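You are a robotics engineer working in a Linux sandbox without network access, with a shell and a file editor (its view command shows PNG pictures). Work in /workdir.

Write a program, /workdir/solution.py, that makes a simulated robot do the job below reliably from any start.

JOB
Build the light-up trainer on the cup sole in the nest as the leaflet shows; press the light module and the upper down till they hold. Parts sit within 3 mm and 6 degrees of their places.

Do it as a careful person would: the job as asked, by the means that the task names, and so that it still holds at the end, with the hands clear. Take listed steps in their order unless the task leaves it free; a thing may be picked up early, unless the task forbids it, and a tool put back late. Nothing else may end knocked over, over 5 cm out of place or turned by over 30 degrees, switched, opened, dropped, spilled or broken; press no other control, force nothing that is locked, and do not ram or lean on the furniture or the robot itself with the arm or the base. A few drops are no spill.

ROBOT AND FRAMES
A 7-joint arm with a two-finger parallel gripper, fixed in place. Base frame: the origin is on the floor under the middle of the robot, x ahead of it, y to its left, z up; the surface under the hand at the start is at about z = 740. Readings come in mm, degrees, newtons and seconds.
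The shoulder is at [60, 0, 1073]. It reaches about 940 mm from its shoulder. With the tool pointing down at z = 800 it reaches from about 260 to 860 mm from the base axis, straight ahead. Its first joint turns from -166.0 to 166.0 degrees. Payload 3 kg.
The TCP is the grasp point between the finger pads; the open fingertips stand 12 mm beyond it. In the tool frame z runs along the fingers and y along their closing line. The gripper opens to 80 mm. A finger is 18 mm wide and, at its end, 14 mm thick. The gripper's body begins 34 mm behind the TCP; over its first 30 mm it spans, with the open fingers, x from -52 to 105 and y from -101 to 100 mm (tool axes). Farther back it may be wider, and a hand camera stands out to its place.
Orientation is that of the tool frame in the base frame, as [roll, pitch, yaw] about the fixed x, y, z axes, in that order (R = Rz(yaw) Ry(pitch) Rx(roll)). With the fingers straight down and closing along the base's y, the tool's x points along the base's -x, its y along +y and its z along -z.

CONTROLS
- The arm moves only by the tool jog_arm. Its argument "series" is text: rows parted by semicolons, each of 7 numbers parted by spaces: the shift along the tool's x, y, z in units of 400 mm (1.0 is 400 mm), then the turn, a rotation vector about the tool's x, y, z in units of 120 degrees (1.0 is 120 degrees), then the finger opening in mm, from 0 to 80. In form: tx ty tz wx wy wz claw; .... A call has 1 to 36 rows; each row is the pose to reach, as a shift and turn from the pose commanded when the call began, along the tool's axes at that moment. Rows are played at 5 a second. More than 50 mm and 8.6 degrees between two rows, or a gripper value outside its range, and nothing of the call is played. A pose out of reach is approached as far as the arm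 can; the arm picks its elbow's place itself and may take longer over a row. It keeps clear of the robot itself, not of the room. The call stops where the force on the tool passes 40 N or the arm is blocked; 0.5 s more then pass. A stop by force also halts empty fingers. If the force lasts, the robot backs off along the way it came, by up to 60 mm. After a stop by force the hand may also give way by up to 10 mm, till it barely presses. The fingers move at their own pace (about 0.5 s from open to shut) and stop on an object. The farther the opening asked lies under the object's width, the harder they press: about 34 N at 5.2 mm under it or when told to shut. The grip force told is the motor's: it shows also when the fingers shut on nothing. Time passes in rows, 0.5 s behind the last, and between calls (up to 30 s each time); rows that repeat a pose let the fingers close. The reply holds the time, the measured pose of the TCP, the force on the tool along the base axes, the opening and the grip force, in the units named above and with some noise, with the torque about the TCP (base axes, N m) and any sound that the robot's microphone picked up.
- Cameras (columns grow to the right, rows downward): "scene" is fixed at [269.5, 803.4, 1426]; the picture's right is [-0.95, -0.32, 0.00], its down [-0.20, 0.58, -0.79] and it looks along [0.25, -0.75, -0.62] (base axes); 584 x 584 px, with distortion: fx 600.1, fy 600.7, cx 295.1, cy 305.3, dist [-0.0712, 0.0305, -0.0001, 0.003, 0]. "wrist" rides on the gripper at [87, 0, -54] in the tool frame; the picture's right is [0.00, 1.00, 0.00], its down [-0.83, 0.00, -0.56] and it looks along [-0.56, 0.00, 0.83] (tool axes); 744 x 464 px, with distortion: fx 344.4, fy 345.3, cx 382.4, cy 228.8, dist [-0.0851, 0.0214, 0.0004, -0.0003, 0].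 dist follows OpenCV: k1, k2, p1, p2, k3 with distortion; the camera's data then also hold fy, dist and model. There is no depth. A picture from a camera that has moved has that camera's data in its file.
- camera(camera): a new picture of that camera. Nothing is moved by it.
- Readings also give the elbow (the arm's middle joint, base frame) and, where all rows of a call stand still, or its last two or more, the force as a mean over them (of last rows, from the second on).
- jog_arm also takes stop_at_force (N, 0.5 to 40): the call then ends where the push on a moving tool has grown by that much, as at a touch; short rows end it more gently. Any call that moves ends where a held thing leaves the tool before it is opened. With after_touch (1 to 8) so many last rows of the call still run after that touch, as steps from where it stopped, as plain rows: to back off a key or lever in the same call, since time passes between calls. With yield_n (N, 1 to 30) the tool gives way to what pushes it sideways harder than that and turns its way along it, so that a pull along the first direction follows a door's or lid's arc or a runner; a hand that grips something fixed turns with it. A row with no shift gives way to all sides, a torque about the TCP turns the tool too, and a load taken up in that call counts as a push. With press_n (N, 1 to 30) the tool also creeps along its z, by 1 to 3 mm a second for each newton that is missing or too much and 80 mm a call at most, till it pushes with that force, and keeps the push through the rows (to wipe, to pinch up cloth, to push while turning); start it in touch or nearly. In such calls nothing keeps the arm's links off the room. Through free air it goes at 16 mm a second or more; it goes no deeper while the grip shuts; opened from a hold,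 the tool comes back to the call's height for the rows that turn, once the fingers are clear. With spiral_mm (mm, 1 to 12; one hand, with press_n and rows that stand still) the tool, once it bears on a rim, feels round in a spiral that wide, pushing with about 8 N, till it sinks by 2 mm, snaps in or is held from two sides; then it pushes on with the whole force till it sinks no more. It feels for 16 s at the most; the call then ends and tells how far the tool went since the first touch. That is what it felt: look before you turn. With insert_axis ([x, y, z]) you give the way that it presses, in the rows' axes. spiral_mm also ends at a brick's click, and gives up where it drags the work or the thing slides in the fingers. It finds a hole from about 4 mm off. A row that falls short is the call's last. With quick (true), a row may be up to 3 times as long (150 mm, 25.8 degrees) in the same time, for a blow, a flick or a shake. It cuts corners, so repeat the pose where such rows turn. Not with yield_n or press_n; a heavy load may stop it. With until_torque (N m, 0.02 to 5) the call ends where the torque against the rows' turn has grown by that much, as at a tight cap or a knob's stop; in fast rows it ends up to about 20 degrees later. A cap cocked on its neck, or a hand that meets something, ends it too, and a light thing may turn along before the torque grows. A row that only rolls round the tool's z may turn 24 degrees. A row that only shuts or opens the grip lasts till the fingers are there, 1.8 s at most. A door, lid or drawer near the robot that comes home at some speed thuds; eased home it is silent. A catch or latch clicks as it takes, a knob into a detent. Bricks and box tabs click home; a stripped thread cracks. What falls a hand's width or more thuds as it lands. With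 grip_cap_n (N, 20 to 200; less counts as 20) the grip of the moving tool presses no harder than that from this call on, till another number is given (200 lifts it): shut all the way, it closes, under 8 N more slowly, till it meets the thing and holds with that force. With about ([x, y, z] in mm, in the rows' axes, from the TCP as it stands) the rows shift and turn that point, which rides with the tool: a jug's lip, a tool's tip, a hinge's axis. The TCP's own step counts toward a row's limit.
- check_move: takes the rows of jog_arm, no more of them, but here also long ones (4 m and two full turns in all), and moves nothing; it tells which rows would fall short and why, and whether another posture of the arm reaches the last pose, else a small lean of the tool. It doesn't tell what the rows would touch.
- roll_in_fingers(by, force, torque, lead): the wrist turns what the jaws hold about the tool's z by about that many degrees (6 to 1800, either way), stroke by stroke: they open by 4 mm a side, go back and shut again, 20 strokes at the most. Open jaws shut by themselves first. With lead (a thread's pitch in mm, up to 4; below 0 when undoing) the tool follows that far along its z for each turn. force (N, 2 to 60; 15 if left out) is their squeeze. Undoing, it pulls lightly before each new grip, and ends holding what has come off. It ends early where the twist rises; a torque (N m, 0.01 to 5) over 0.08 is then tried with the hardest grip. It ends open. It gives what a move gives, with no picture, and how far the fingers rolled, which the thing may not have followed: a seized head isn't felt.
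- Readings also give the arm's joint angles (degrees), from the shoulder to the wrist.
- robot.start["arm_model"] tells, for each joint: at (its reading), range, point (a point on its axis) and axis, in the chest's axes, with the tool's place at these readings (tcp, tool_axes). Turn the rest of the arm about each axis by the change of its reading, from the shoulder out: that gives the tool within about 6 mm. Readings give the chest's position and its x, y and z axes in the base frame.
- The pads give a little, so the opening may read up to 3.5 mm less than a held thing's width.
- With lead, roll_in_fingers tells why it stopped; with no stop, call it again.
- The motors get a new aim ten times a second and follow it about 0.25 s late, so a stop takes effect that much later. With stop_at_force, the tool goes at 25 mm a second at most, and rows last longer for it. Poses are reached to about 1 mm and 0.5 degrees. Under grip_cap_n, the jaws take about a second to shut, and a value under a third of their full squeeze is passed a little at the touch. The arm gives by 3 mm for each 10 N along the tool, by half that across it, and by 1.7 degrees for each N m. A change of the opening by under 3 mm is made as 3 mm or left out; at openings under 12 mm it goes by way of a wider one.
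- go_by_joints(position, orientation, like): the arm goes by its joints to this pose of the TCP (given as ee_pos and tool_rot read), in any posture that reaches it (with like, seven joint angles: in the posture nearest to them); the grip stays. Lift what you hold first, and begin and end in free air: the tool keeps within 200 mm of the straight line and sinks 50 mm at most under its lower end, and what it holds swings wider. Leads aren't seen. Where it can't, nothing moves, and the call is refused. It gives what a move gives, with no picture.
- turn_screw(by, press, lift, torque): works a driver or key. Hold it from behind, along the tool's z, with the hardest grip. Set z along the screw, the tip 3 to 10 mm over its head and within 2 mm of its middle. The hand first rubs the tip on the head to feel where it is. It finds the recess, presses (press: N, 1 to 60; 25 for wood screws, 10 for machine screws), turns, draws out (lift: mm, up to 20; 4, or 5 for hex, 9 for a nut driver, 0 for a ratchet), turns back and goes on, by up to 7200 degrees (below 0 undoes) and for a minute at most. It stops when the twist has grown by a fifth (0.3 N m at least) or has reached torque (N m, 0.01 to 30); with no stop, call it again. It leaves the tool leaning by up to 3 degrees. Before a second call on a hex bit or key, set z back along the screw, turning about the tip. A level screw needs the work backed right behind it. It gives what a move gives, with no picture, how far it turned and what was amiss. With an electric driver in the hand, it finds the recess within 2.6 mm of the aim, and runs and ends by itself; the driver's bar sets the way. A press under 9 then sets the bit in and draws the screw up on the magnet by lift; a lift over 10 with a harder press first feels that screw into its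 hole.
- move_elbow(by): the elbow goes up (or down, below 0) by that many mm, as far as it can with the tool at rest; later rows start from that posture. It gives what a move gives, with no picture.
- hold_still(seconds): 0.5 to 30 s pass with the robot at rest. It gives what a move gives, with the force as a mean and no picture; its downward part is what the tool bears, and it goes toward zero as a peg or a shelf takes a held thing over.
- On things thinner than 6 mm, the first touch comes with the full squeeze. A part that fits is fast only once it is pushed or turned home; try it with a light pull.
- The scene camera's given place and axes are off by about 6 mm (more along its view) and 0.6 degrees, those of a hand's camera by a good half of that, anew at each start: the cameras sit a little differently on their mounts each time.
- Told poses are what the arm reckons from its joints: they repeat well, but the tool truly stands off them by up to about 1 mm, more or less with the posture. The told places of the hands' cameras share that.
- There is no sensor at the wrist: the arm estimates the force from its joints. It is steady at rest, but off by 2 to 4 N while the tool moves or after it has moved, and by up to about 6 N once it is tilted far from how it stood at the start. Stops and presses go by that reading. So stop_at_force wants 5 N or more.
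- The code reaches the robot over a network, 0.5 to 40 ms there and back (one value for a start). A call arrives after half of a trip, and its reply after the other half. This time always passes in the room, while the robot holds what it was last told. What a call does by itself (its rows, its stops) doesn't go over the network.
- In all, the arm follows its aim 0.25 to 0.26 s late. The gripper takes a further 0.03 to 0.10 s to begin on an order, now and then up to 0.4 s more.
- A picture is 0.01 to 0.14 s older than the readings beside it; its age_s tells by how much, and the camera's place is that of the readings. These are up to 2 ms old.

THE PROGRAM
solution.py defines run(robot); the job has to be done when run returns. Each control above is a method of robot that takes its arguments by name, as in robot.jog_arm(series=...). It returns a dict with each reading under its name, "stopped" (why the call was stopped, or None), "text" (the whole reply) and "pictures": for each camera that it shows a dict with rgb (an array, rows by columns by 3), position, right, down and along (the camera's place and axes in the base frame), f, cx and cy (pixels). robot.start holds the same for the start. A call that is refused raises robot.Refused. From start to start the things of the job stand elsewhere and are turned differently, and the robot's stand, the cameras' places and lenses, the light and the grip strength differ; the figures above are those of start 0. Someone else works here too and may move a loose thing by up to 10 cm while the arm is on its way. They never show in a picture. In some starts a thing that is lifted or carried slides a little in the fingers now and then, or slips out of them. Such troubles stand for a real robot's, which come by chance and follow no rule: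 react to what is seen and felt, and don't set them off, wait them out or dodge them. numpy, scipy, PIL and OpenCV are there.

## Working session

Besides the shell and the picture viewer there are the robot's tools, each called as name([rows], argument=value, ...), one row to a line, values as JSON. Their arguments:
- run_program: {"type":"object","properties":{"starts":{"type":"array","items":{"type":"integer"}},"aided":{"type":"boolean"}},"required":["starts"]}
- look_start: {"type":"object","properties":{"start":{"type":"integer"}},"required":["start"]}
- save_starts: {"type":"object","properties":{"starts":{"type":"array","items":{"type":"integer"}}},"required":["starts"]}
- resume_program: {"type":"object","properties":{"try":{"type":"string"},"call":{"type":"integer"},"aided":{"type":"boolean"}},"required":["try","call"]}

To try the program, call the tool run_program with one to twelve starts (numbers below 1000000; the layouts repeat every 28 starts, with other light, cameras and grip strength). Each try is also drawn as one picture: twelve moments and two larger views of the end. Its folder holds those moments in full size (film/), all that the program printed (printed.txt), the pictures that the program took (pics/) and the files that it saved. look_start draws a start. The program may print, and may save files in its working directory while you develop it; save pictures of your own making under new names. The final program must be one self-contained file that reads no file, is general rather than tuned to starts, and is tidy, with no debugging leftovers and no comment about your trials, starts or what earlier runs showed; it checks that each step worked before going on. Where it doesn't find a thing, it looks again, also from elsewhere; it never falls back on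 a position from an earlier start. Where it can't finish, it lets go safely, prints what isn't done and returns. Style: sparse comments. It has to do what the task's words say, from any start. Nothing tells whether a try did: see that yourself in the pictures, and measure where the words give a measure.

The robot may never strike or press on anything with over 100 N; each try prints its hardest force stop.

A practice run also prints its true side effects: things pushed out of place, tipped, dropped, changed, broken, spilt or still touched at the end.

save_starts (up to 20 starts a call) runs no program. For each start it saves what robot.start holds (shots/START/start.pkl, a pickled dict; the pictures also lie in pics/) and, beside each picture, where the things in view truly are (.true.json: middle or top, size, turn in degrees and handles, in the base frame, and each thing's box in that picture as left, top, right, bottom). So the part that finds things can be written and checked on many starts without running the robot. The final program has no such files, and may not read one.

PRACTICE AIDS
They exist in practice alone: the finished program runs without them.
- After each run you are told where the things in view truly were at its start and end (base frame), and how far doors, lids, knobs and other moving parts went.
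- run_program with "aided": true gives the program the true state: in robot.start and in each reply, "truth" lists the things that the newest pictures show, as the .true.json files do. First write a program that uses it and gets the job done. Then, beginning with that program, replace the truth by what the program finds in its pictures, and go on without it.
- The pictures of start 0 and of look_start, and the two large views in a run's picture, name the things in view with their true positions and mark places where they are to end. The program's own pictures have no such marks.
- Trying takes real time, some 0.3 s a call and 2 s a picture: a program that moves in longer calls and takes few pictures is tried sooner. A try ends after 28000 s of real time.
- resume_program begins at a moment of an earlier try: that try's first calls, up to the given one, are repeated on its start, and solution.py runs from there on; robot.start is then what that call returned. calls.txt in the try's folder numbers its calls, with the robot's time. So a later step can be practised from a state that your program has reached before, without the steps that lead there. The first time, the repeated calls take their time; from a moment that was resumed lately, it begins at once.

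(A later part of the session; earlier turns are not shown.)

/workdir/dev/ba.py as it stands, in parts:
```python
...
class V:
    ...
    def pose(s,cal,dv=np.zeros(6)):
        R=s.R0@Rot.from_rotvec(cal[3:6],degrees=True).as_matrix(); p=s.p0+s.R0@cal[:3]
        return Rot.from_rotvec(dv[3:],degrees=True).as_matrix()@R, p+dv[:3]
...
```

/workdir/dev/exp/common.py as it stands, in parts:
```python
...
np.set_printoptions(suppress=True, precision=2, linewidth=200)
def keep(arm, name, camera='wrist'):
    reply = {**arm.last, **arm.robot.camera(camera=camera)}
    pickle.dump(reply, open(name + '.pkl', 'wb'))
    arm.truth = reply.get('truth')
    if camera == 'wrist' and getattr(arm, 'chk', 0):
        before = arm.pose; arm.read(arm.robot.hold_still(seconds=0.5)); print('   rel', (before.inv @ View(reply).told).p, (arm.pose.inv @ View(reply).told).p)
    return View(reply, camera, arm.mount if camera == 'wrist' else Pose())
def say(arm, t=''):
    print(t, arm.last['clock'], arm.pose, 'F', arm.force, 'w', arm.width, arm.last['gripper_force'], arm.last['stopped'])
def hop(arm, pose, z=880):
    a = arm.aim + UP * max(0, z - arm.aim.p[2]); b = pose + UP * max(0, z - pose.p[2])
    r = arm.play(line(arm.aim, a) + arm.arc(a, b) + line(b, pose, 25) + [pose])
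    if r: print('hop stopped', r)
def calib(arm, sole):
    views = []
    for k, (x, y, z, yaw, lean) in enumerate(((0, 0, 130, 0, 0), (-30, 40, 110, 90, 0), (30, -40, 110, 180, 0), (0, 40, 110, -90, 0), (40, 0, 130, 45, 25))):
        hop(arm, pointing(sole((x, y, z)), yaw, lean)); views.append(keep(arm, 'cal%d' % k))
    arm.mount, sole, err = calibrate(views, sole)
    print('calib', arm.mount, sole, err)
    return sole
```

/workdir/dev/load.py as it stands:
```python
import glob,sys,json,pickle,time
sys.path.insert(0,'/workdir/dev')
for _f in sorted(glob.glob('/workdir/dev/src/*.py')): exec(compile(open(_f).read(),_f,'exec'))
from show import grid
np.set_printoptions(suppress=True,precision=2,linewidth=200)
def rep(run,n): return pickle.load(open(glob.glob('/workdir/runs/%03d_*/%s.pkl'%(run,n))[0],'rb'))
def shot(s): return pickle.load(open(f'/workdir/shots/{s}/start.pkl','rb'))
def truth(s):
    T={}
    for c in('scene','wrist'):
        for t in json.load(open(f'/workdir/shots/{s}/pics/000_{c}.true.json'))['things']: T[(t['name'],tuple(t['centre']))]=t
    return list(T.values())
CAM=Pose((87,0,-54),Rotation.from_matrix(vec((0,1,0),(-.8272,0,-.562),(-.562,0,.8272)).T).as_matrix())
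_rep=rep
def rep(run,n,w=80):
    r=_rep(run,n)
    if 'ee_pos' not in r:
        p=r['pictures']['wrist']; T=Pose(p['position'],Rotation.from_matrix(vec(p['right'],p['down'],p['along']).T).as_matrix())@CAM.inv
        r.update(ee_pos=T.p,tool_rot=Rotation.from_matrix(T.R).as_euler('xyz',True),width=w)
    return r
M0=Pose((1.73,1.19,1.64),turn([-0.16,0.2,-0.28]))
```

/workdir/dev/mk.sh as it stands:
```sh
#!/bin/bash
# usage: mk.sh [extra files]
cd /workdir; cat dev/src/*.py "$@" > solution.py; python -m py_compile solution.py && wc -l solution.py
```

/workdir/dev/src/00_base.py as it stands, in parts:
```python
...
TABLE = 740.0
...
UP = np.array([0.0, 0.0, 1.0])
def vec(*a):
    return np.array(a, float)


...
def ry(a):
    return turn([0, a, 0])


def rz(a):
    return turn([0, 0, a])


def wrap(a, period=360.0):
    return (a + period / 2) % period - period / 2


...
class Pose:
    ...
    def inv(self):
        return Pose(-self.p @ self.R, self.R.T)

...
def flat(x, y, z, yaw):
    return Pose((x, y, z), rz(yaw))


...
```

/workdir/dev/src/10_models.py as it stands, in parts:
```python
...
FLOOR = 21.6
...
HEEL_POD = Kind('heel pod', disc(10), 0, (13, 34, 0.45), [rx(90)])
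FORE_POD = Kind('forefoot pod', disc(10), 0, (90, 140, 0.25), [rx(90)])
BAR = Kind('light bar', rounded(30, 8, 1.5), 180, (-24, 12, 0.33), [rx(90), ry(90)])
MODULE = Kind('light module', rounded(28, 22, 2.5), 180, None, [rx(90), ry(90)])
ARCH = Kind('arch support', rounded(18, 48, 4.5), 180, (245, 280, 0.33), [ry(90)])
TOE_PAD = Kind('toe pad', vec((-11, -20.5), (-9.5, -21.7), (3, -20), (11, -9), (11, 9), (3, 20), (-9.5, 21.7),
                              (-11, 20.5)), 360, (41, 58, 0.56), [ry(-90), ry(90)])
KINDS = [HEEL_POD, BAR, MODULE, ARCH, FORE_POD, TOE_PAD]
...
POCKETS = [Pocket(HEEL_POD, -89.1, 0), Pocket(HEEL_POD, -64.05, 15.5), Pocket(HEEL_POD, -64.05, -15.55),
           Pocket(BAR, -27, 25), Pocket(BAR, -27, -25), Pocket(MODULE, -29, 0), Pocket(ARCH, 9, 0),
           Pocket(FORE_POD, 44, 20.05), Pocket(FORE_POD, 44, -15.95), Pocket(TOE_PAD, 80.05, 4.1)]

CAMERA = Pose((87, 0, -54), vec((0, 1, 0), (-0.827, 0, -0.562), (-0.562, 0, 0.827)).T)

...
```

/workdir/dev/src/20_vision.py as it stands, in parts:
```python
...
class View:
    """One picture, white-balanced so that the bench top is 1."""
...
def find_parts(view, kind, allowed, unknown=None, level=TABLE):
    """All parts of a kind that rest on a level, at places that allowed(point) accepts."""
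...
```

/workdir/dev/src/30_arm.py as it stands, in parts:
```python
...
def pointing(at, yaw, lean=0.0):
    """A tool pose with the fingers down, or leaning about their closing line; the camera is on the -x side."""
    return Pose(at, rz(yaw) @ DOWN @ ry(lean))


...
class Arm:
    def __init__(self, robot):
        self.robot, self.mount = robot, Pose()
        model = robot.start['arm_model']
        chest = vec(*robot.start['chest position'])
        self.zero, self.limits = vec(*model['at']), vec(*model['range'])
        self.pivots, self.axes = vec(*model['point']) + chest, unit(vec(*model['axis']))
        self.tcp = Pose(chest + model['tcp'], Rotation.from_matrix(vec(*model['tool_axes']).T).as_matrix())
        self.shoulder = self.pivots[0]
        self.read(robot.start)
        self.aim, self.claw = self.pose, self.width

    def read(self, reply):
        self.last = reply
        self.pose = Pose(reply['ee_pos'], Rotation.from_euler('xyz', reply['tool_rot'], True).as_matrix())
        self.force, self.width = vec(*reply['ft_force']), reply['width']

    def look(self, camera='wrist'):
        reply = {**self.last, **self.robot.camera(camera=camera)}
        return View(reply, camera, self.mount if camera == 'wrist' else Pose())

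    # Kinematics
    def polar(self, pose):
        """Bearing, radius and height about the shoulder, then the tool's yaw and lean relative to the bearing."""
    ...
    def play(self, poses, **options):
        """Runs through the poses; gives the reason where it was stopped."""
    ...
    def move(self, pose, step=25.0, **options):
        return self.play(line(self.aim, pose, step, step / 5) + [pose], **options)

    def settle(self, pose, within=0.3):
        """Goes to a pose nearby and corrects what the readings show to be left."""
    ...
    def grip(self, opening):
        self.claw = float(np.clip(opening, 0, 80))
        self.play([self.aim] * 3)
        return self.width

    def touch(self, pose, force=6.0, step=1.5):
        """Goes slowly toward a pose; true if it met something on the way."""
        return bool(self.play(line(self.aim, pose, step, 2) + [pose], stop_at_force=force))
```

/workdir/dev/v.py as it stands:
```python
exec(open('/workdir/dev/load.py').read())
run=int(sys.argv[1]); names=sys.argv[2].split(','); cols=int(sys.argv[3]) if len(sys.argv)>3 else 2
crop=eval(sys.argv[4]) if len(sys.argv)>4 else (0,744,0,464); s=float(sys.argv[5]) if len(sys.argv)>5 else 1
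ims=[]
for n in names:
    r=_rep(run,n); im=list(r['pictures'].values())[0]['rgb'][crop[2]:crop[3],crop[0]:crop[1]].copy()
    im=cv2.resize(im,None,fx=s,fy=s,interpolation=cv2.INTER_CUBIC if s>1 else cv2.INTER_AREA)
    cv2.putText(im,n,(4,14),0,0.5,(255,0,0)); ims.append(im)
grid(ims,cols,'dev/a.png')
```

View /workdir/dev/a.png

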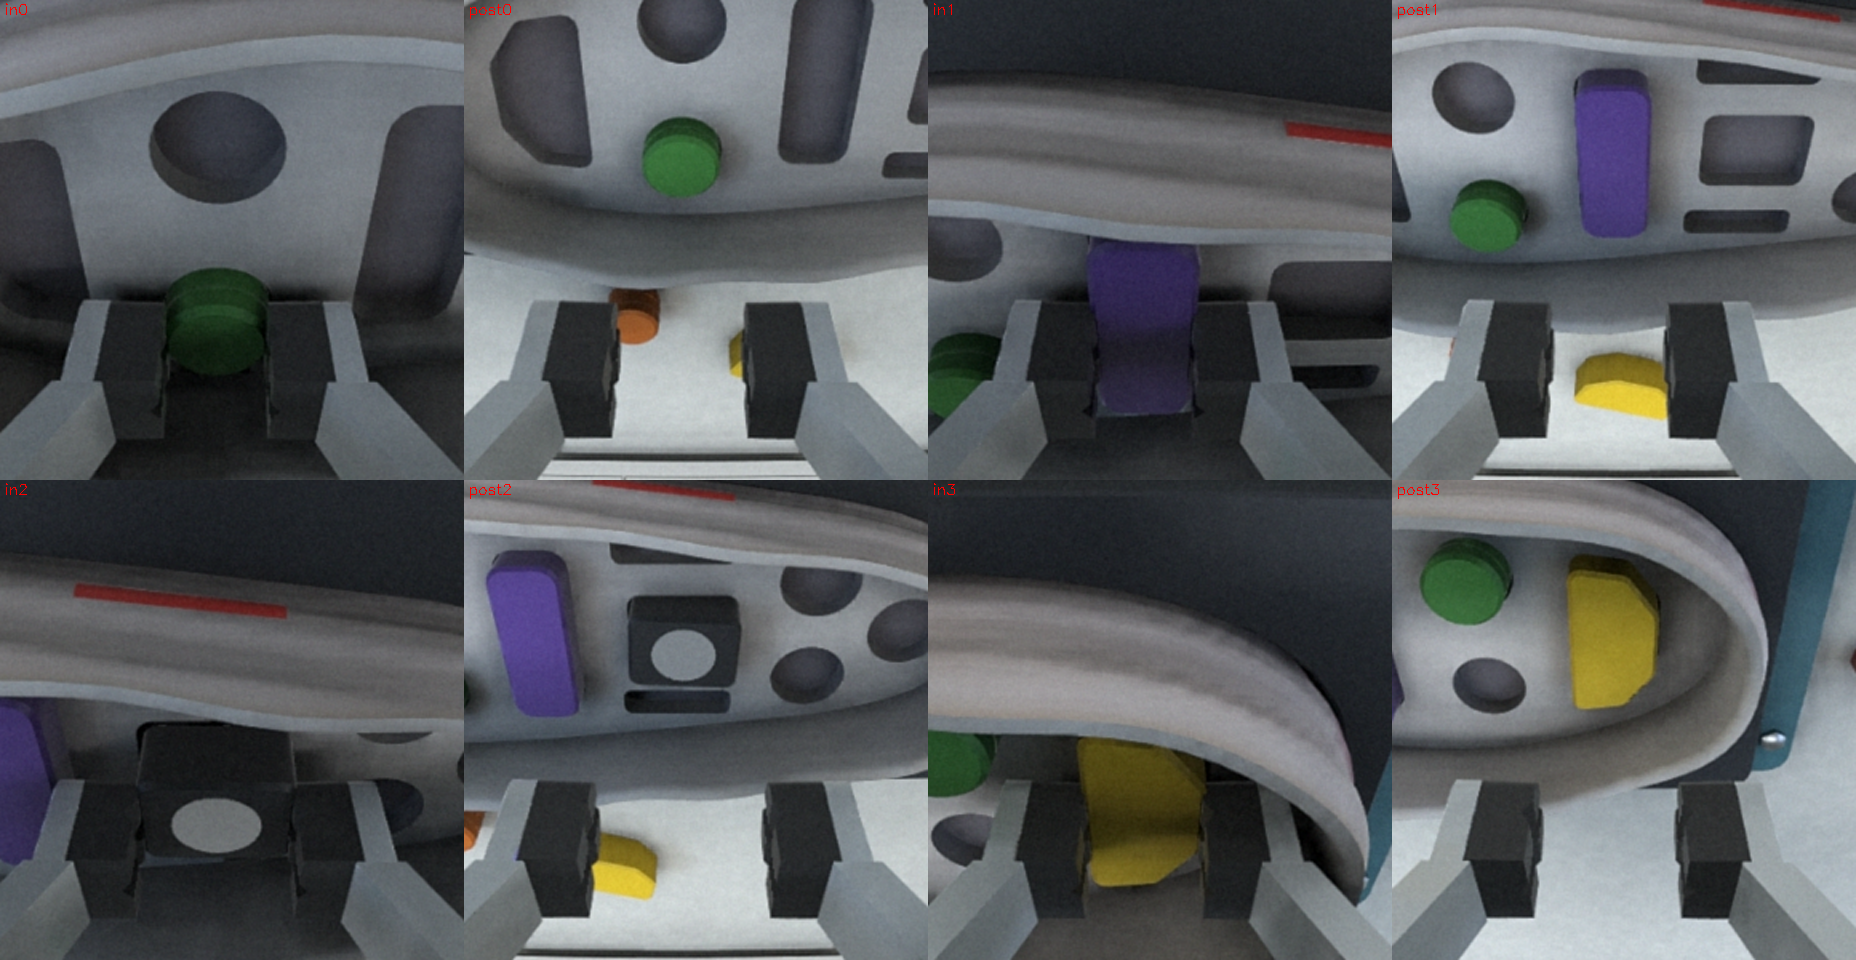

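```bash
cd /workdir; python - <<'E'
p='dev/src/10_models.py'; s=open(p).read()
s=s.replace("CAMERA = Pose((87, 0, -54), vec((0, 1, 0), (-0.827, 0, -0.562), (-0.562, 0, 0.827)).T)","CAMERA = Pose((86.6, 0, -54), ry(-34.2) @ rz(90))")
open(p,'w').write(s)
p='dev/src/30_arm.py'; s=open(p).read()
s=s.replace("        self.robot, self.mount = robot, Pose()\n","        self.robot, self.mount, self.bias = robot, Pose(), np.zeros(3)\n")
s=s.replace("self.pose = Pose(reply['ee_pos'], Rot","self.pose = Pose(self.bias + reply['ee_pos'], Rot")
s=s.replace('''        return View(reply, camera, self.mount if camera == 'wrist' else Pose())
''','''        if camera != 'wrist':
            return View(reply, camera)
        view = View(reply, camera, self.mount)
        drift = 0.4 * (view.tool.p - self.pose.p)
        self.bias, self.pose, self.aim = self.bias + drift, self.pose + drift, self.aim + drift
        return view
''')
open(p,'w').write(s)
p='dev/exp/common.py'; s=open(p).read()
a=s.index('def keep'); b=s.index('def say')
s=s[:a]+'''def keep(arm, name, camera='wrist'):
    real = arm.robot.camera
    def spy(**k):
        r = real(**k); arm.truth = r.get('truth'); pickle.dump({**arm.last, **r}, open(name + '.pkl', 'wb')); return r
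    class Proxy: camera = staticmethod(spy)
    robot, arm.robot = arm.robot, Proxy
    v = arm.look(camera); arm.robot = robot
    return v
def tr(arm, name, sole):
    return [(sole.inv(t['centre']).round(1).tolist(), wrap(t['yaw'] - sole.yaw).round(), t['tilt']) for t in arm.truth if t['name'] == name and np.linalg.norm(sole.inv(t['centre'])[:2] / (125, 55)) < 1]
def pick(arm, kind, xy, close, name, depth=4.5, sole=None):
    arm.claw = 60
    hop(arm, pointing((*xy, 820), 0))
    v = keep(arm, name)
    part = min(find_parts(v, kind, lambda p: np.linalg.norm(p[:2] - xy) < 110), key=lambda p: np.linalg.norm(p.pose.p[:2] - xy))
    if not kind.period: part.pose = flat(*part.pose.p, -90)
    G = pointing((0, 0, 7.5 - depth + 12), close)
    G = min([G, Pose(R=rz(180)) @ G], key=lambda g: abs(arm.polar(part.pose @ g)[3] - 45))
    w = np.ptp((G.inv(kind.points))[:, 1])
    arm.claw = w + 14
    T = part.pose @ G
    hop(arm, T + 25 * UP, 820); arm.settle(T)
    arm.grip(w - 6)
    held = arm.pose.inv @ part.pose
    held.p[1] = 0
    return G, held, w
'''+s[b:]
s=s.replace("arm.last['stopped'])","(arm.last['stopped'] or '')[:40])")
open(p,'w').write(s)
E
cat > dev/exp/e2.py <<'E'
def run(robot):
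    arm = Arm(robot)
    sole = calib(arm, flat(610, 48, TABLE + FLOOR, -90))
    print('bias', arm.bias)
    for n, (kind, xy, k) in enumerate([(FORE_POD, (468, -222), 8), (ARCH, (769, -222), 6)]):
        G, held, w = pick(arm, kind, xy, 90, 'pre%d' % n)
        S = min([sole @ flat(*POCKETS[k].at, 7.5, a) for a in (0, 180)], key=lambda s: abs(arm.polar(s @ G)[3] - 45))
        T = Pose((S @ held.inv).p, (S @ G).R)
        hop(arm, T + 30 * UP, 840)
        for axis in (0, 1):
            for d in (-2.4, -1.6, -0.9, 0.9, 1.6, 2.4):
                o = sole.R[:, axis] * d
                arm.settle(T + o + 3 * UP); a = sole.R.T @ (arm.pose.p - T.p)
                arm.touch(T + o - 4.5 * UP, 5.5); print(kind.name, axis, d, a[:2], sole.R.T @ (arm.pose.p - T.p), bool(arm.last['stopped']))
                arm.move(arm.aim + 8 * UP)
        arm.settle(T + 3 * UP); arm.touch(T - 9 * UP); print(sole.R.T @ (arm.pose.p - T.p)); arm.grip(w + 3); arm.move(T + 45 * UP)
    # walls, with shut fingers
    arm.grip(0)
    for z in (11, 4):
        for x, y, dx, dy, yaw in ((-85, 0, -1, 0, 0), (-70, 0, 0, 1, 0), (-70, 0, 0, -1, 0), (-27, 0, 0, 1, 0), (-85, 0, 0, 1, 0), (80, 4, 1, 0, 0)):
            P = sole @ pointing((x, y, z + 12), yaw)
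            if abs(arm.polar(P)[3] - 45) > 150: P = sole @ pointing((x, y, z + 12), yaw + 180)
            hop(arm, P, 800)
            arm.touch(P + sole.R @ vec(dx, dy, 0) * 35, 6, 2); print('wall', z, x, y, dx, dy, sole.inv(arm.pose.p), bool(arm.last['stopped']))
            arm.move(P)
    arm.move(P + 60 * UP); keep(arm, 'end'); print([t for t in arm.truth if t['name'] == 'cup sole'])
E
dev/mk.sh dev/exp/common.py dev/exp/e2.py
```

```text
790 solution.py
```

run_program(starts=[0], aided=true)

```text
start 0: the program ran to its end; ended at 307 s after 216 calls; force stops 0; side effects: none; picture: runs/011_start0/film.png
truly, at the start (base frame, mm): heel pod middle [715.0, -16.0, 747.0], turned -103.0 degrees; heel pod middle [791.0, -176.0, 747.0], turned 96.0 degrees; heel pod middle [521.0, -209.0, 747.0], turned 138.0 degrees; forefoot pod middle [468.0, -222.0, 747.0], turned -56.0 degrees; forefoot pod middle [645.0, -246.0, 747.0], turned -31.0 degrees; light bar middle [589.0, -125.0, 747.0], turned 85.0 degrees; light bar middle [489.0, -314.0, 747.0], turned -155.0 degrees; arch support middle [769.0, -222.0, 747.0], turned -67.0 degrees; toe pad middle [741.0, 45.0, 748.0], turned 159.0 degrees; midsole middle [471.0, 299.0, 744.0], turned 91.0 degrees; light module middle [481.0, 123.0, 747.0], turned 67.0 degrees; lasted upper middle [675.0, 348.0, 774.0], turned 114.0 degrees; side ring middle [549.0, -560.0, 750.0], turned -92.0 degrees
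truly, at the end (base frame, mm): heel pod middle [715.0, -16.0, 747.0], turned -103.0 degrees; heel pod middle [791.0, -176.0, 747.0], turned 96.0 degrees; heel pod middle [521.0, -209.0, 747.0], turned 138.0 degrees; forefoot pod middle [594.0, 2.0, 762.0], turned -58.0 degrees; forefoot pod middle [645.0, -246.0, 747.0], turned -31.0 degrees; light bar middle [589.0, -125.0, 747.0], turned 85.0 degrees; light bar middle [489.0, -314.0, 747.0], turned -155.0 degrees; arch support middle [610.0, 37.0, 762.0], turned -90.0 degrees; toe pad middle [741.0, 45.0, 748.0], turned 159.0 degrees; midsole middle [471.0, 299.0, 744.0], turned 91.0 degrees; light module middle [481.0, 123.0, 747.0], turned 67.0 degrees; lasted upper middle [675.0, 348.0, 774.0], turned 114.0 degrees; cup sole middle [611.0, 46.0, 766.0], turned -90.0 degrees; leaflet middle [932.0, 23.0, 873.0], turned -90.0 degrees
calib (2.0 1.1 1.5 | -0.2 0.1 -0.3) (609.8 47.7 761.5 | 0.0 0.0 -90.0) 0.13869349125731628
bias [-0.3   0.32  0.1 ]
forefoot pod 0 -2.4 [-1.7   0.18] [-1.5   0.38 -0.8 ] True
forefoot pod 0 -1.6 [-1.5  -0.12] [-1.4  -0.22 -0.8 ] True
forefoot pod 0 -0.9 [-1.4  -0.32] [-1.2  -0.12 -1.2 ] True
forefoot pod 0 0.9 [1.8  0.07] [ 1.6   0.07 -4.5 ] False
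forefoot pod 0 1.6 [ 1.6  -0.73] [ 1.7  -0.43 -4.7 ] False
forefoot pod 0 2.4 [2.2  0.47] [ 2.2   0.37 -1.1 ] True
forefoot pod 1 -2.4 [-0.1  -2.52] [ 0.2  -2.12 -1.7 ] True
forefoot pod 1 -1.6 [ 0.5  -1.72] [ 0.4  -1.12 -2.7 ] False
forefoot pod 1 -0.9 [ 0.4  -0.42] [ 0.6   0.08 -2.7 ] False
forefoot pod 1 0.9 [0.1  0.78] [ 0.4   0.78 -3.6 ] False
forefoot pod 1 1.6 [-0.5   1.28] [-0.3   1.48 -1.2 ] True
forefoot pod 1 2.4 [0.2  1.98] [ 0.3   2.68 -2.5 ] True
[-0.2   0.08 -2.7 ]
arch support 0 -2.4 [-2.17 -0.03] [-2.07  0.07 -0.8 ] True
arch support 0 -1.6 [-1.37  0.17] [-1.37 -0.03 -0.7 ] True
arch support 0 -0.9 [-1.27 -0.23] [-1.07  0.37 -1.3 ] True
arch support 0 0.9 [1.03 0.37] [ 0.83  0.17 -4.4 ] False
arch support 0 1.6 [ 1.33 -0.43] [ 1.13 -0.33 -1.4 ] True
arch support 0 2.4 [1.83 0.37] [ 1.73  0.17 -0.8 ] True
arch support 1 -2.4 [ 0.03 -2.43] [ 0.23 -2.53 -0.7 ] True
arch support 1 -1.6 [ 0.03 -1.43] [ 0.03 -1.03 -1.5 ] True
arch support 1 -0.9 [ 0.53 -0.73] [ 0.53 -0.73 -4.7 ] False
arch support 1 0.9 [-0.17  0.97] [ 0.93  1.47 -0.6 ] True
arch support 1 1.6 [-0.07  1.77] [-0.07  1.67 -0.8 ] True
arch support 1 2.4 [0.03 1.97] [ 0.03  1.97 -0.8 ] True
[ 0.03 -0.23 -6.6 ]
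wall 11 -85 0 -1 0 [-95.27   0.43  23.17] True
wall 11 -70 0 0 1 [-70.17  14.42  22.27] True
wall 11 -70 0 0 -1 [-69.78 -15.48  24.27] True
wall 11 -27 0 0 1 [-26.96  21.7   23.27] True
wall 11 -85 0 0 1 [-84.47   8.92  22.97] True
wall 11 80 4 1 0 [98.13  3.35 22.87] True
wall 4 -85 0 -1 0 [-95.17   0.43  15.77] True
wall 4 -70 0 0 1 [-70.07  14.32  15.67] True
wall 4 -70 0 0 -1 [-70.58 -14.88  16.27] True
wall 4 -27 0 0 1 [-26.46  21.6   15.77] True
wall 4 -85 0 0 1 [-85.47   8.53  16.27] True
wall 4 80 4 1 0 [98.83  4.55 15.47] True
[{'name': 'cup sole', 'centre': [611.0, 46.0, 766.0], 'size': [230.0, 96.0, 36.0], 'yaw': -90.0, 'tilt': 0, 'foot_top_z': [748.0, 784.0]}]
```

```bash
cd /workdir; cut -c1-150 runs/011_start0/printed.txt | head -24
```

```text
calib (2.0 1.1 1.5 | -0.2 0.1 -0.3) (609.8 47.7 761.5 | 0.0 0.0 -90.0) 0.13869349125731628
bias [-0.3   0.32  0.1 ]
forefoot pod 0 -2.4 [-1.7   0.18] [-1.5   0.38 -0.8 ] True
forefoot pod 0 -1.6 [-1.5  -0.12] [-1.4  -0.22 -0.8 ] True
forefoot pod 0 -0.9 [-1.4  -0.32] [-1.2  -0.12 -1.2 ] True
forefoot pod 0 0.9 [1.8  0.07] [ 1.6   0.07 -4.5 ] False
forefoot pod 0 1.6 [ 1.6  -0.73] [ 1.7  -0.43 -4.7 ] False
forefoot pod 0 2.4 [2.2  0.47] [ 2.2   0.37 -1.1 ] True
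forefoot pod 1 -2.4 [-0.1  -2.52] [ 0.2  -2.12 -1.7 ] True
forefoot pod 1 -1.6 [ 0.5  -1.72] [ 0.4  -1.12 -2.7 ] False
forefoot pod 1 -0.9 [ 0.4  -0.42] [ 0.6   0.08 -2.7 ] False
forefoot pod 1 0.9 [0.1  0.78] [ 0.4   0.78 -3.6 ] False
forefoot pod 1 1.6 [-0.5   1.28] [-0.3   1.48 -1.2 ] True
forefoot pod 1 2.4 [0.2  1.98] [ 0.3   2.68 -2.5 ] True
[-0.2   0.08 -2.7 ]
arch support 0 -2.4 [-2.17 -0.03] [-2.07  0.07 -0.8 ] True
arch support 0 -1.6 [-1.37  0.17] [-1.37 -0.03 -0.7 ] True
arch support 0 -0.9 [-1.27 -0.23] [-1.07  0.37 -1.3 ] True
arch support 0 0.9 [1.03 0.37] [ 0.83  0.17 -4.4 ] False
arch support 0 1.6 [ 1.33 -0.43] [ 1.13 -0.33 -1.4 ] True
arch support 0 2.4 [1.83 0.37] [ 1.73  0.17 -0.8 ] True
arch support 1 -2.4 [ 0.03 -2.43] [ 0.23 -2.53 -0.7 ] True
arch support 1 -1.6 [ 0.03 -1.43] [ 0.03 -1.03 -1.5 ] True
arch support 1 -0.9 [ 0.53 -0.73] [ 0.53 -0.73 -4.7 ] False
```

```bash
cd /workdir; cat > dev/exp/e3.py <<'E'
def run(robot):
    arm = Arm(robot)
    sole = calib(arm, flat(610, 48, TABLE + FLOOR, -90))
    tip = lambda: sole.inv(arm.pose((0, 0, 12)))
    jobs = [(HEEL_POD, (715, -16), 0, 0, 0), (HEEL_POD, (791, -176), 1, 105, 0), (HEEL_POD, (521, -209), 2, 75, 0),
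            (BAR, (589, -125), 3, 90, 3), (BAR, (489, -314), 4, 90, 3), (MODULE, (481, 123), 5, 90, 0),
            (ARCH, (769, -222), 6, 90, 0), (FORE_POD, (468, -222), 7, 90, 0), (FORE_POD, (645, -246), 8, 90, 0), (TOE_PAD, (741, 45), 9, 90, 0)]
    for n, (kind, xy, k, close, off) in enumerate(jobs):
        pocket = POCKETS[k]
        arm.claw = 60
        hop(arm, pointing((*xy, 820), 0))
        v = keep(arm, 'pre%d' % n)
        part = min(find_parts(v, kind, lambda p: np.linalg.norm(p[:2] - xy) < 110), key=lambda p: np.linalg.norm(p.pose.p[:2] - xy))
        if not kind.period: part.pose = flat(*part.pose.p, -90)
        G0 = pointing((3 if k == 0 else 0, -off * np.sign(pocket.at[1]), 7.5 - 3.7 + 12), close)
        at = pocket.at + ((8, 0) if k == 0 else 0)
        S = sole @ flat(*at, 7.5, 0)
        opts = [(P, G) for G in (G0, G0 @ flat(0, 0, 0, 180)) for P in ([part.pose, part.pose @ flat(0, 0, 0, 180)] if kind.period != 360 else [part.pose])]
        P, G = min(opts, key=lambda o: max(abs(arm.polar(o[0] @ o[1])[3] - 45), abs(arm.polar(S @ o[1])[3] - 45)))
        w = np.ptp((G.inv(kind.points))[:, 1])
        arm.claw = w + 14
        T = P @ G
        hop(arm, T + 25 * UP, 820); arm.settle(T); arm.grip(w - 7); say(arm, kind.name)
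        held = arm.pose.inv @ P; held.p[1] = 0
        T = Pose((S @ held.inv).p, (S @ G).R)
        hop(arm, T + 35 * UP, 840)
        keep(arm, 'hov%d' % n)
        arm.move(T + 3 * UP)
        arm.touch(T - 9 * UP, 6); print(' err', sole.R.T @ (arm.pose.p - T.p), 'tip', tip())
        arm.grip(w + 3)
        arm.move(T + 45 * UP)
        keep(arm, 'post%d' % n); print(' ', tr(arm, kind.name, sole))
        if k == 0:
            arm.grip(0)
            P = sole @ Pose((at[0] + 10 + 9 + 3, 0, 14), G.R)
            arm.move(P + 25 * UP); arm.move(P)
            arm.touch(sole @ Pose((pocket.at[0] + 19, 0, 14), G.R), 6, 1); say(arm, ' pushed'); print(tip())
            keep(arm, 'pushed'); print(' ', tr(arm, kind.name, sole))
            arm.move(P); arm.move(P + 45 * UP)
        if kind is MODULE:
            arm.grip(0); P = sole @ Pose((*at, 12), G.R)
            arm.move(P + 20 * UP); arm.touch(P, 6); print(' tip', tip())
            for f in (10, 15, 20, 25, 30):
                arm.play([arm.aim] * 6, press_n=f); print(' press', f, tip(), arm.force, [l for l in arm.last['text'].split('\n') if 'sound' in l or 'click' in l])
            print(arm.last['text'])
            arm.move(P + 50 * UP); keep(arm, 'pressed'); print(' ', tr(arm, kind.name, sole))
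    arm.grip(60); hop(arm, pointing(sole((0, 0, 130)), 0)); keep(arm, 'end'); 
    for kind in KINDS: print(kind.name, tr(arm, kind.name, sole))
E
dev/mk.sh dev/exp/common.py dev/exp/e3.py
```

```text
812 solution.py
```

run_program(starts=[0], aided=true)

```text
start 0: the program ran to its end; ended at 255 s after 176 calls; force stops 1, the hardest at 40 N; side effects: none; picture: runs/012_start0/film.png
truly, at the start (base frame, mm): heel pod middle [715.0, -16.0, 747.0], turned -103.0 degrees; heel pod middle [791.0, -176.0, 747.0], turned 96.0 degrees; heel pod middle [521.0, -209.0, 747.0], turned 138.0 degrees; forefoot pod middle [468.0, -222.0, 747.0], turned -56.0 degrees; forefoot pod middle [645.0, -246.0, 747.0], turned -31.0 degrees; light bar middle [589.0, -125.0, 747.0], turned 85.0 degrees; light bar middle [489.0, -314.0, 747.0], turned -155.0 degrees; arch support middle [769.0, -222.0, 747.0], turned -67.0 degrees; toe pad middle [741.0, 45.0, 748.0], turned 159.0 degrees; midsole middle [471.0, 299.0, 744.0], turned 91.0 degrees; light module middle [481.0, 123.0, 747.0], turned 67.0 degrees; lasted upper middle [675.0, 348.0, 774.0], turned 114.0 degrees; side ring middle [549.0, -560.0, 750.0], turned -92.0 degrees
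truly, at the end (base frame, mm): heel pod middle [611.0, 107.0, 779.0], turned -106.0 degrees; heel pod middle [626.0, 123.0, 777.0], turned 135.0 degrees; heel pod middle [595.0, 122.0, 777.0], turned 22.0 degrees; forefoot pod middle [629.0, 2.0, 773.0], turned -55.0 degrees; forefoot pod middle [594.0, 2.0, 773.0], turned -34.0 degrees; light bar middle [637.0, 68.0, 777.0], turned 97.0 degrees; light bar middle [585.0, 74.0, 776.0], turned -88.0 degrees; arch support middle [610.0, 48.0, 773.0], turned -88.0 degrees; toe pad middle [616.0, -34.0, 770.0], turned -91.0 degrees; midsole middle [471.0, 299.0, 744.0], turned 91.0 degrees; light module middle [610.0, 81.0, 775.0], turned 93.0 degrees; lasted upper middle [675.0, 348.0, 774.0], turned 114.0 degrees; cup sole middle [611.0, 58.0, 774.0], turned -90.0 degrees; leaflet middle [932.0, 23.0, 873.0], turned -90.0 degrees
15.9 763.4 | -179.9 0.0 115.5) F [-1.9  1.5  0.6] w 28.8 33.5 
 err [2.6  1.47 5.92] tip [-24.46 -20.58  17.29]
  [([-22.3, 26.3, 15.6], np.float64(180.0), 4), ([-23.3, -23.7, 15.6], np.float64(-0.0), 4)]
light module 145.3 (481.2 123.3 763.4 | -179.9 -0.2 157.1) F [-1.1  0.   0.5] w 26.9 33.4 
 err [-0.26  1.34 10.99] tip [-29.41   1.48  22.39]
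  [([-31.3, 1.3, 14.6], np.float64(180.0), 22)]
 tip [-27.53  -0.01  23.5 ]
 press 10 [-27.74   0.39  23.4 ] [-4.2 -1.9  9.5] []
 press 15 [-27.94   0.62  23.1 ] [-7.1 -2.3 16. ] []
 press 20 [-28.16   0.94  23.1 ] [-9.5 -2.8 20.7] []
 press 25 [-28.26   0.88  23.  ] [-8.5 -2.2 24.4] []
 press 30 [-28.18   0.98  22.9 ] [-11.2  -1.1  29.3] []
clock: 166.2
ee_pos: [610.8, 75.4, 796.3]
tool_rot: [179.7, 0.6, -179.9]
ft_force: [-11.2, -1.1, 29.3]
mean force: [-11.28, -1.42, 29.52]
torque: [-0.01, -0.19, -0.03]
width: 0.0
gripper_force: 27.3
joint angles: [-4.4, 29.3, 11.2, 125.1, -11.9, 26.0, 15.9]
elbow: [286.1, -1.1, 1309.1]
joints allow a turn about the tool's z of: [150.0, -260.0]
chest position: [-0.8, -0.2, 1073.1]
chest axes: [[1.0, 0.0, 0.0008], [0.0, 1.0, 0.0001], [-0.0008, -0.0001, 1.0]]
  [([-32.3, 2.3, 15.6], np.float64(-178.0), 1)]
arch support 179.9 (768.9 -221.5 763.1 | 179.8 0.2 -157.1) F [-1.2  1.  -0.7] w 16.6 34.4 
 err [-0.37 -0.21  4.78] tip [ 8.71 -0.78 15.89]
  [([9.7, -0.8, 13.6], np.float64(-0.0), 4)]
forefoot pod 199.5 (467.7 -220.8 762.9 | -179.7 0.1 180.0) F [-0.5 -1.   0.2] w 17.6 33.8 
 err [ 0.49 -0.66  3.04] tip [44.34 19.21 13.9 ]
  [([44.7, 19.2, 11.6], np.float64(34.0), 3)]
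forefoot pod 218.3 (644.7 -245.1 763.1 | 179.9 0.0 179.7) F [-1.7  0.6  0.2] w 17.6 34.3 
 err [-0.22  0.73  2.45] tip [ 43.79 -15.2   13.53]
  [([45.7, 19.2, 11.6], np.float64(34.0), 4), ([44.7, -15.8, 11.6], np.float64(56.0), 4)]
toe pad 238.7 (741.7 45.9 763.8 | -179.8 -0.1 -110.4) F [-0.3 -0.3  0.4] w 19.8 32.5 
 err [ 0.18  1.53 10.42] tip [80.29  5.06 22.22]
  [([81.7, 6.2, 8.6], np.float64(-1.0), 4)]
heel pod [([-59.3, 1.3, 17.6], np.float64(-16.0), 3), ([-75.3, 16.3, 15.6], np.float64(-135.0), 88), ([-74.3, -14.7, 15.6], np.float64(112.0), 87)]
light bar [([-20.3, 27.3, 15.6], np.float64(-173.0), 3), ([-26.3, -24.7, 14.6], np.float64(2.0), 22)]
light module [([-33.3, 0.3, 13.6], np.float64(-177.0), 16)]
arch support [([-0.3, 0.2, 11.6], np.float64(2.0), 60)]
forefoot pod [([45.7, 19.2, 11.6], np.float64(35.0), 3), ([45.7, -15.8, 11.6], np.float64(56.0), 3)]
toe pad [([81.7, 6.2, 8.6], np.float64(-1.0), 3)]
```

```bash
cd /workdir; cut -c1-190 runs/012_start0/printed.txt | head -44; tail -3 runs/012_start0/calls.txt
```

```text
calib (1.9 1.1 1.6 | -0.2 0.2 -0.3) (609.8 47.7 761.4 | 0.0 0.0 -90.0) 0.15942557444262068
heel pod 41.0 (714.6 -18.8 763.0 | -179.9 0.1 -90.1) F [-0.2  0.6 -0.6] w 17.6 33.4 
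 err [ 0.42  0.01 -1.05] tip [-77.81   0.02   9.92]
  [([-85.3, -0.7, 51.6], np.float64(-13.0), 13)]
 pushed 53.2 (610.5 109.4 789.5 | -179.4 0.2 -89.5) F [-2.6 -0.6  7.3] w 17.9 34.2 stopped in row 5: the force on the tool 
[-61.69   0.9   16.14]
  [([-67.3, 1.3, 15.6], np.float64(-13.0), 3)]
heel pod 68.5 (790.5 -175.4 762.9 | 179.8 -0.4 -165.0) F [-1.2  1.4  0.2] w 17.6 34.5 
 err [-0.69  3.2   9.68] tip [-64.69  18.59  20.61]
  [([-59.3, -4.7, 17.6], np.float64(-14.0), 3), ([-63.3, 16.3, 21.6], np.float64(-171.0), 53)]
heel pod 89.7 (520.4 -209.2 762.9 | 179.6 0.0 165.0) F [-0.3  0.5  0.4] w 17.3 33.6 
 err [-1.49 -1.31  6.1 ] tip [-65.52 -17.12  16.99]
  [([-57.3, 1.3, 17.6], np.float64(-15.0), 3), ([-64.3, 23.3, 20.6], np.float64(-165.0), 88), ([-65.3, -22.7, 19.6], np.float64(162.0), 90)]
light bar 110.3 (585.3 -123.7 763.5 | -179.9 0.2 174.8) F [-0.6 -0.4 -0.1] w 28.8 32.9 
 err [3.54 1.61 6.28] tip [-23.54  23.08  17.82]
  [([-22.3, 26.3, 15.6], np.float64(180.0), 4)]
light bar 129.0 (490.2 -315.9 763.4 | -179.9 0.0 115.5) F [-1.9  1.5  0.6] w 28.8 33.5 
 err [2.6  1.47 5.92] tip [-24.46 -20.58  17.29]
  [([-22.3, 26.3, 15.6], np.float64(180.0), 4), ([-23.3, -23.7, 15.6], np.float64(-0.0), 4)]
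light module 145.3 (481.2 123.3 763.4 | -179.9 -0.2 157.1) F [-1.1  0.   0.5] w 26.9 33.4 
 err [-0.26  1.34 10.99] tip [-29.41   1.48  22.39]
  [([-31.3, 1.3, 14.6], np.float64(180.0), 22)]
 tip [-27.53  -0.01  23.5 ]
 press 10 [-27.74   0.39  23.4 ] [-4.2 -1.9  9.5] []
 press 15 [-27.94   0.62  23.1 ] [-7.1 -2.3 16. ] []
 press 20 [-28.16   0.94  23.1 ] [-9.5 -2.8 20.7] []
 press 25 [-28.26   0.88  23.  ] [-8.5 -2.2 24.4] []
 press 30 [-28.18   0.98  22.9 ] [-11.2  -1.1  29.3] []
clock: 166.2
ee_pos: [610.8, 75.4, 796.3]
tool_rot: [179.7, 0.6, -179.9]
ft_force: [-11.2, -1.1, 29.3]
mean force: [-11.28, -1.42, 29.52]
torque: [-0.01, -0.19, -0.03]
width: 0.0
gripper_force: 27.3
joint angles: [-4.4, 29.3, 11.2, 125.1, -11.9, 26.0, 15.9]
elbow: [286.1, -1.1, 1309.1]
joints allow a turn about the tool's z of: [150.0, -260.0]
chest position: [-0.8, -0.2, 1073.1]
chest axes: [[1.0, 0.0, 0.0008], [0.0, 1.0, 0.0001], [-0.0008, -0.0001, 1.0]]
  [([-32.3, 2.3, 15.6], np.float64(-178.0), 1)]
arch support 179.9 (768.9 -221.5 763.1 | 179.8 0.2 -157.1) F [-1.2  1.  -0.7] w 16.6 34.4 
 err [-0.37 -0.21  4.78] tip [ 8.71 -0.78 15.89]
174 249.2 s jog_arm
175 255.5 s jog_arm
176 255.5 s camera
```

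```bash
cd /workdir; python dev/v.py 12 hov0,post0,pushed,hov1 2; head -30 runs/012_start0/calls.txt | tail -18
```

```text
13 30.3 s camera
14 34.5 s jog_arm
15 35.4 s jog_arm
16 36.7 s jog_arm
17 38.0 s jog_arm
18 39.3 s jog_arm
19 41.0 s jog_arm
20 43.4 s jog_arm
21 43.4 s camera
22 44.5 s jog_arm
23 45.9 s jog_arm
24 47.4 s jog_arm
25 48.5 s jog_arm
26 48.5 s camera
27 49.7 s jog_arm
28 50.8 s jog_arm
29 51.7 s jog_arm
30 53.2 s jog_arm
```

View /workdir/dev/a.png

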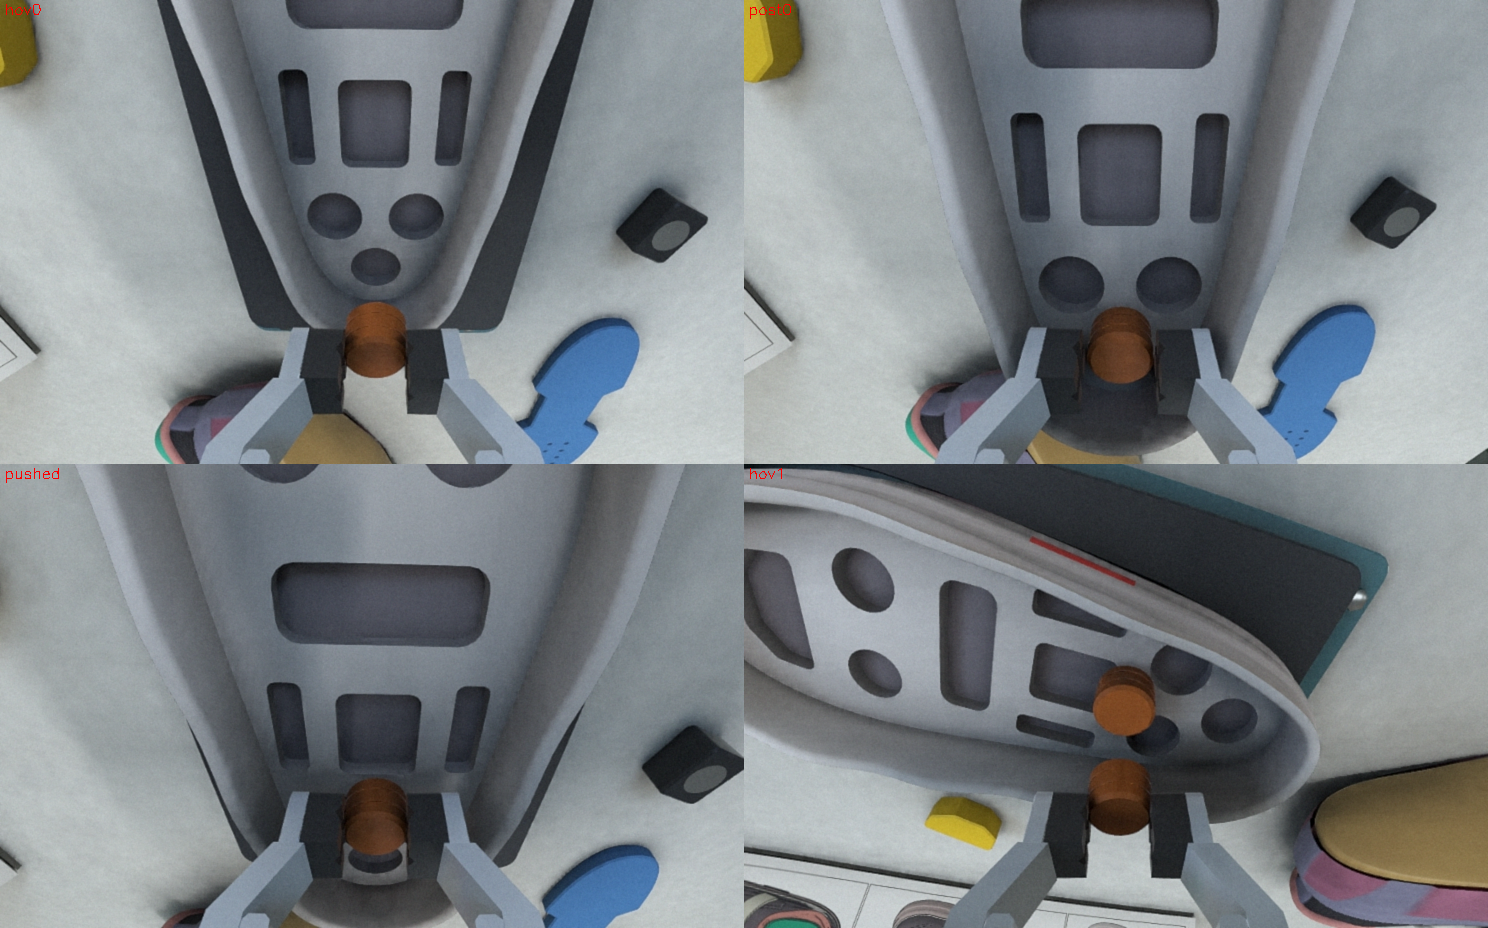

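```bash
cd /workdir; sed -i 's/((8, 0) if k == 0/((15, 0) if k == 0/; s/arm.grip(w + 3)/arm.grip(w + 2)/' dev/exp/e3.py; sed -i "s/wrap(t\['yaw'\] - sole.yaw).round()/int(wrap(t['yaw'] - sole.yaw))/" dev/exp/common.py; sed -i "s/            print(arm.last\['text'\])//" dev/exp/e3.py; dev/mk.sh dev/exp/common.py dev/exp/e3.py
```

```text
812 solution.py
```

run_program(starts=[0], aided=true)

```text
start 0: the program ran to its end; ended at 260 s after 175 calls; force stops 0; side effects: none; picture: runs/013_start0/film.png
truly, at the start (base frame, mm): heel pod middle [715.0, -16.0, 747.0], turned -103.0 degrees; heel pod middle [791.0, -176.0, 747.0], turned 96.0 degrees; heel pod middle [521.0, -209.0, 747.0], turned 138.0 degrees; forefoot pod middle [468.0, -222.0, 747.0], turned -56.0 degrees; forefoot pod middle [645.0, -246.0, 747.0], turned -31.0 degrees; light bar middle [589.0, -125.0, 747.0], turned 85.0 degrees; light bar middle [489.0, -314.0, 747.0], turned -155.0 degrees; arch support middle [769.0, -222.0, 747.0], turned -67.0 degrees; toe pad middle [741.0, 45.0, 748.0], turned 159.0 degrees; midsole middle [471.0, 299.0, 744.0], turned 91.0 degrees; light module middle [481.0, 123.0, 747.0], turned 67.0 degrees; lasted upper middle [675.0, 348.0, 774.0], turned 114.0 degrees; side ring middle [549.0, -560.0, 750.0], turned -92.0 degrees
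truly, at the end (base frame, mm): heel pod middle [610.0, 135.0, 766.0], turned -104.0 degrees; heel pod middle [625.0, 111.0, 762.0], turned 99.0 degrees; heel pod middle [595.0, 111.0, 762.0], turned 138.0 degrees; forefoot pod middle [630.0, 3.0, 762.0], turned -54.0 degrees; forefoot pod middle [594.0, 2.0, 762.0], turned -32.0 degrees; light bar middle [635.0, 74.0, 762.0], turned 90.0 degrees; light bar middle [585.0, 73.0, 762.0], turned -90.0 degrees; arch support middle [610.0, 38.0, 762.0], turned -90.0 degrees; toe pad middle [614.0, -33.0, 762.0], turned -90.0 degrees; midsole middle [471.0, 299.0, 744.0], turned 91.0 degrees; light module middle [610.0, 76.0, 763.0], turned 90.0 degrees; lasted upper middle [675.0, 348.0, 774.0], turned 114.0 degrees; cup sole middle [611.0, 46.0, 766.0], turned -90.0 degrees; leaflet middle [932.0, 23.0, 873.0], turned -90.0 degrees
.7 117.9 775.5 | -179.9 0.2 -89.9) F [ 0.1 -0.3 -0.4] w 0.0 26.3 
[-70.27   0.07   2.04]
  [([-89.3, 1.3, 5.5], -18, 56)]
heel pod 71.7 (790.7 -174.8 763.5 | -179.9 0.1 -165.0) F [-0.7  0.5  0.1] w 17.6 34.1 
 err [ 0.23 -0.66  1.82] tip [-63.97  15.11  13.36]
  [([-87.3, 0.3, 4.5], -14, 44), ([-64.3, 16.3, 2.5], -171, 13)]
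heel pod 92.0 (520.3 -209.1 763.5 | -179.9 0.2 165.4) F [-0.5  0.6 -0.3] w 17.3 34.4 
 err [0.64 0.29 2.59] tip [-63.51 -15.4   14.1 ]
  [([-88.3, 0.3, 4.5], -19, 46), ([-63.3, 15.3, 0.5], -171, 0), ([-64.3, -14.7, 2.5], -131, 10)]
light bar 110.8 (585.4 -124.2 762.8 | -179.8 0.2 174.9) F [-1.4  0.6  0.1] w 28.8 33.2 
 err [ 0.41  0.26 -2.14] tip [-26.61  21.83   8.63]
  [([-27.3, 25.3, 0.5], -179, 0)]
light bar 128.4 (490.1 -316.0 763.3 | -179.9 0.1 115.1) F [-0.7  0.2  0.8] w 28.8 32.8 
 err [ 0.4  -0.6  -1.87] tip [-26.67 -22.6    9.47]
  [([-27.3, 24.3, 0.5], 179, 0), ([-26.3, -25.7, 0.5], 0, 0)]
light module 148.3 (481.2 123.6 763.1 | 179.6 0.1 157.2) F [-1.2  0.5  0. ] w 26.9 33.3 
 err [-0.37  0.55 -3.04] tip [-29.28   0.58   8.09]
  [([-29.3, 0.3, 2.5], 179, 0)]
 tip [-28.55  -0.38  10.09]
 press 10 [-28.45   0.04   9.89] [-3.7  0.5  9.6] []
 press 15 [-28.45   0.14   9.59] [-6.6  0.3 16.8] []
 press 20 [-28.53  -0.16   8.89] [-7.4 -2.9 20.6] []
 press 25 [-28.43   0.04   8.89] [-8.4 -3.  23.2] []
 press 30 [-28.43   0.14   8.79] [-10.8  -3.6  30. ] []
  [([-28.3, 0.3, 1.5], 179, 0)]
arch support 182.9 (769.2 -221.3 763.2 | 179.9 -0.4 -157.3) F [-1.9  0.3  0.5] w 16.6 33.8 
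 err [ 0.01  0.66 -6.43] tip [9.08 0.33 4.73]
  [([9.7, 0.3, 0.5], 0, 0)]
forefoot pod 203.8 (467.3 -221.8 763.9 | 179.8 -0.1 179.8) F [-2.1 -0.4 -0.3] w 17.6 33.4 
 err [ 0.18 -0.76 -8.25] tip [44.25 18.6   3.69]
  [([44.7, 19.2, 0.5], 34, 0)]
forefoot pod 223.7 (644.7 -245.5 763.7 | 180.0 0.1 -179.7) F [-1.5  0.3 -0.1] w 17.6 34.4 
 err [ 0.43  0.14 -7.6 ] tip [ 44.39 -16.02   4.07]
  [([44.7, 19.2, 0.5], 34, 0), ([44.7, -15.8, 0.5], 57, 0)]
toe pad 241.7 (741.7 44.8 763.1 | -179.9 -0.2 -110.6) F [-0.6  0.8  0.2] w 19.8 32.7 
 err [-0.38 -0.06 -5.63] tip [79.72  4.25  5.5 ]
  [([80.7, 4.2, 0.5], 0, 0)]
heel pod [([-87.3, 0.3, 4.5], -14, 42), ([-63.3, 15.3, 0.5], -171, 0), ([-63.3, -14.7, 0.5], -132, 0)]
light bar [([-26.3, 25.3, 0.5], 179, 0), ([-25.3, -24.7, 0.5], 0, 0)]
light module [([-28.3, 0.3, 1.5], 179, 0)]
arch support [([9.7, 0.3, 0.5], 0, 0)]
forefoot pod [([44.7, 20.2, 0.5], 35, 0), ([45.7, -15.8, 0.5], 57, 0)]
toe pad [([80.7, 4.2, 0.5], 0, 0)]
```

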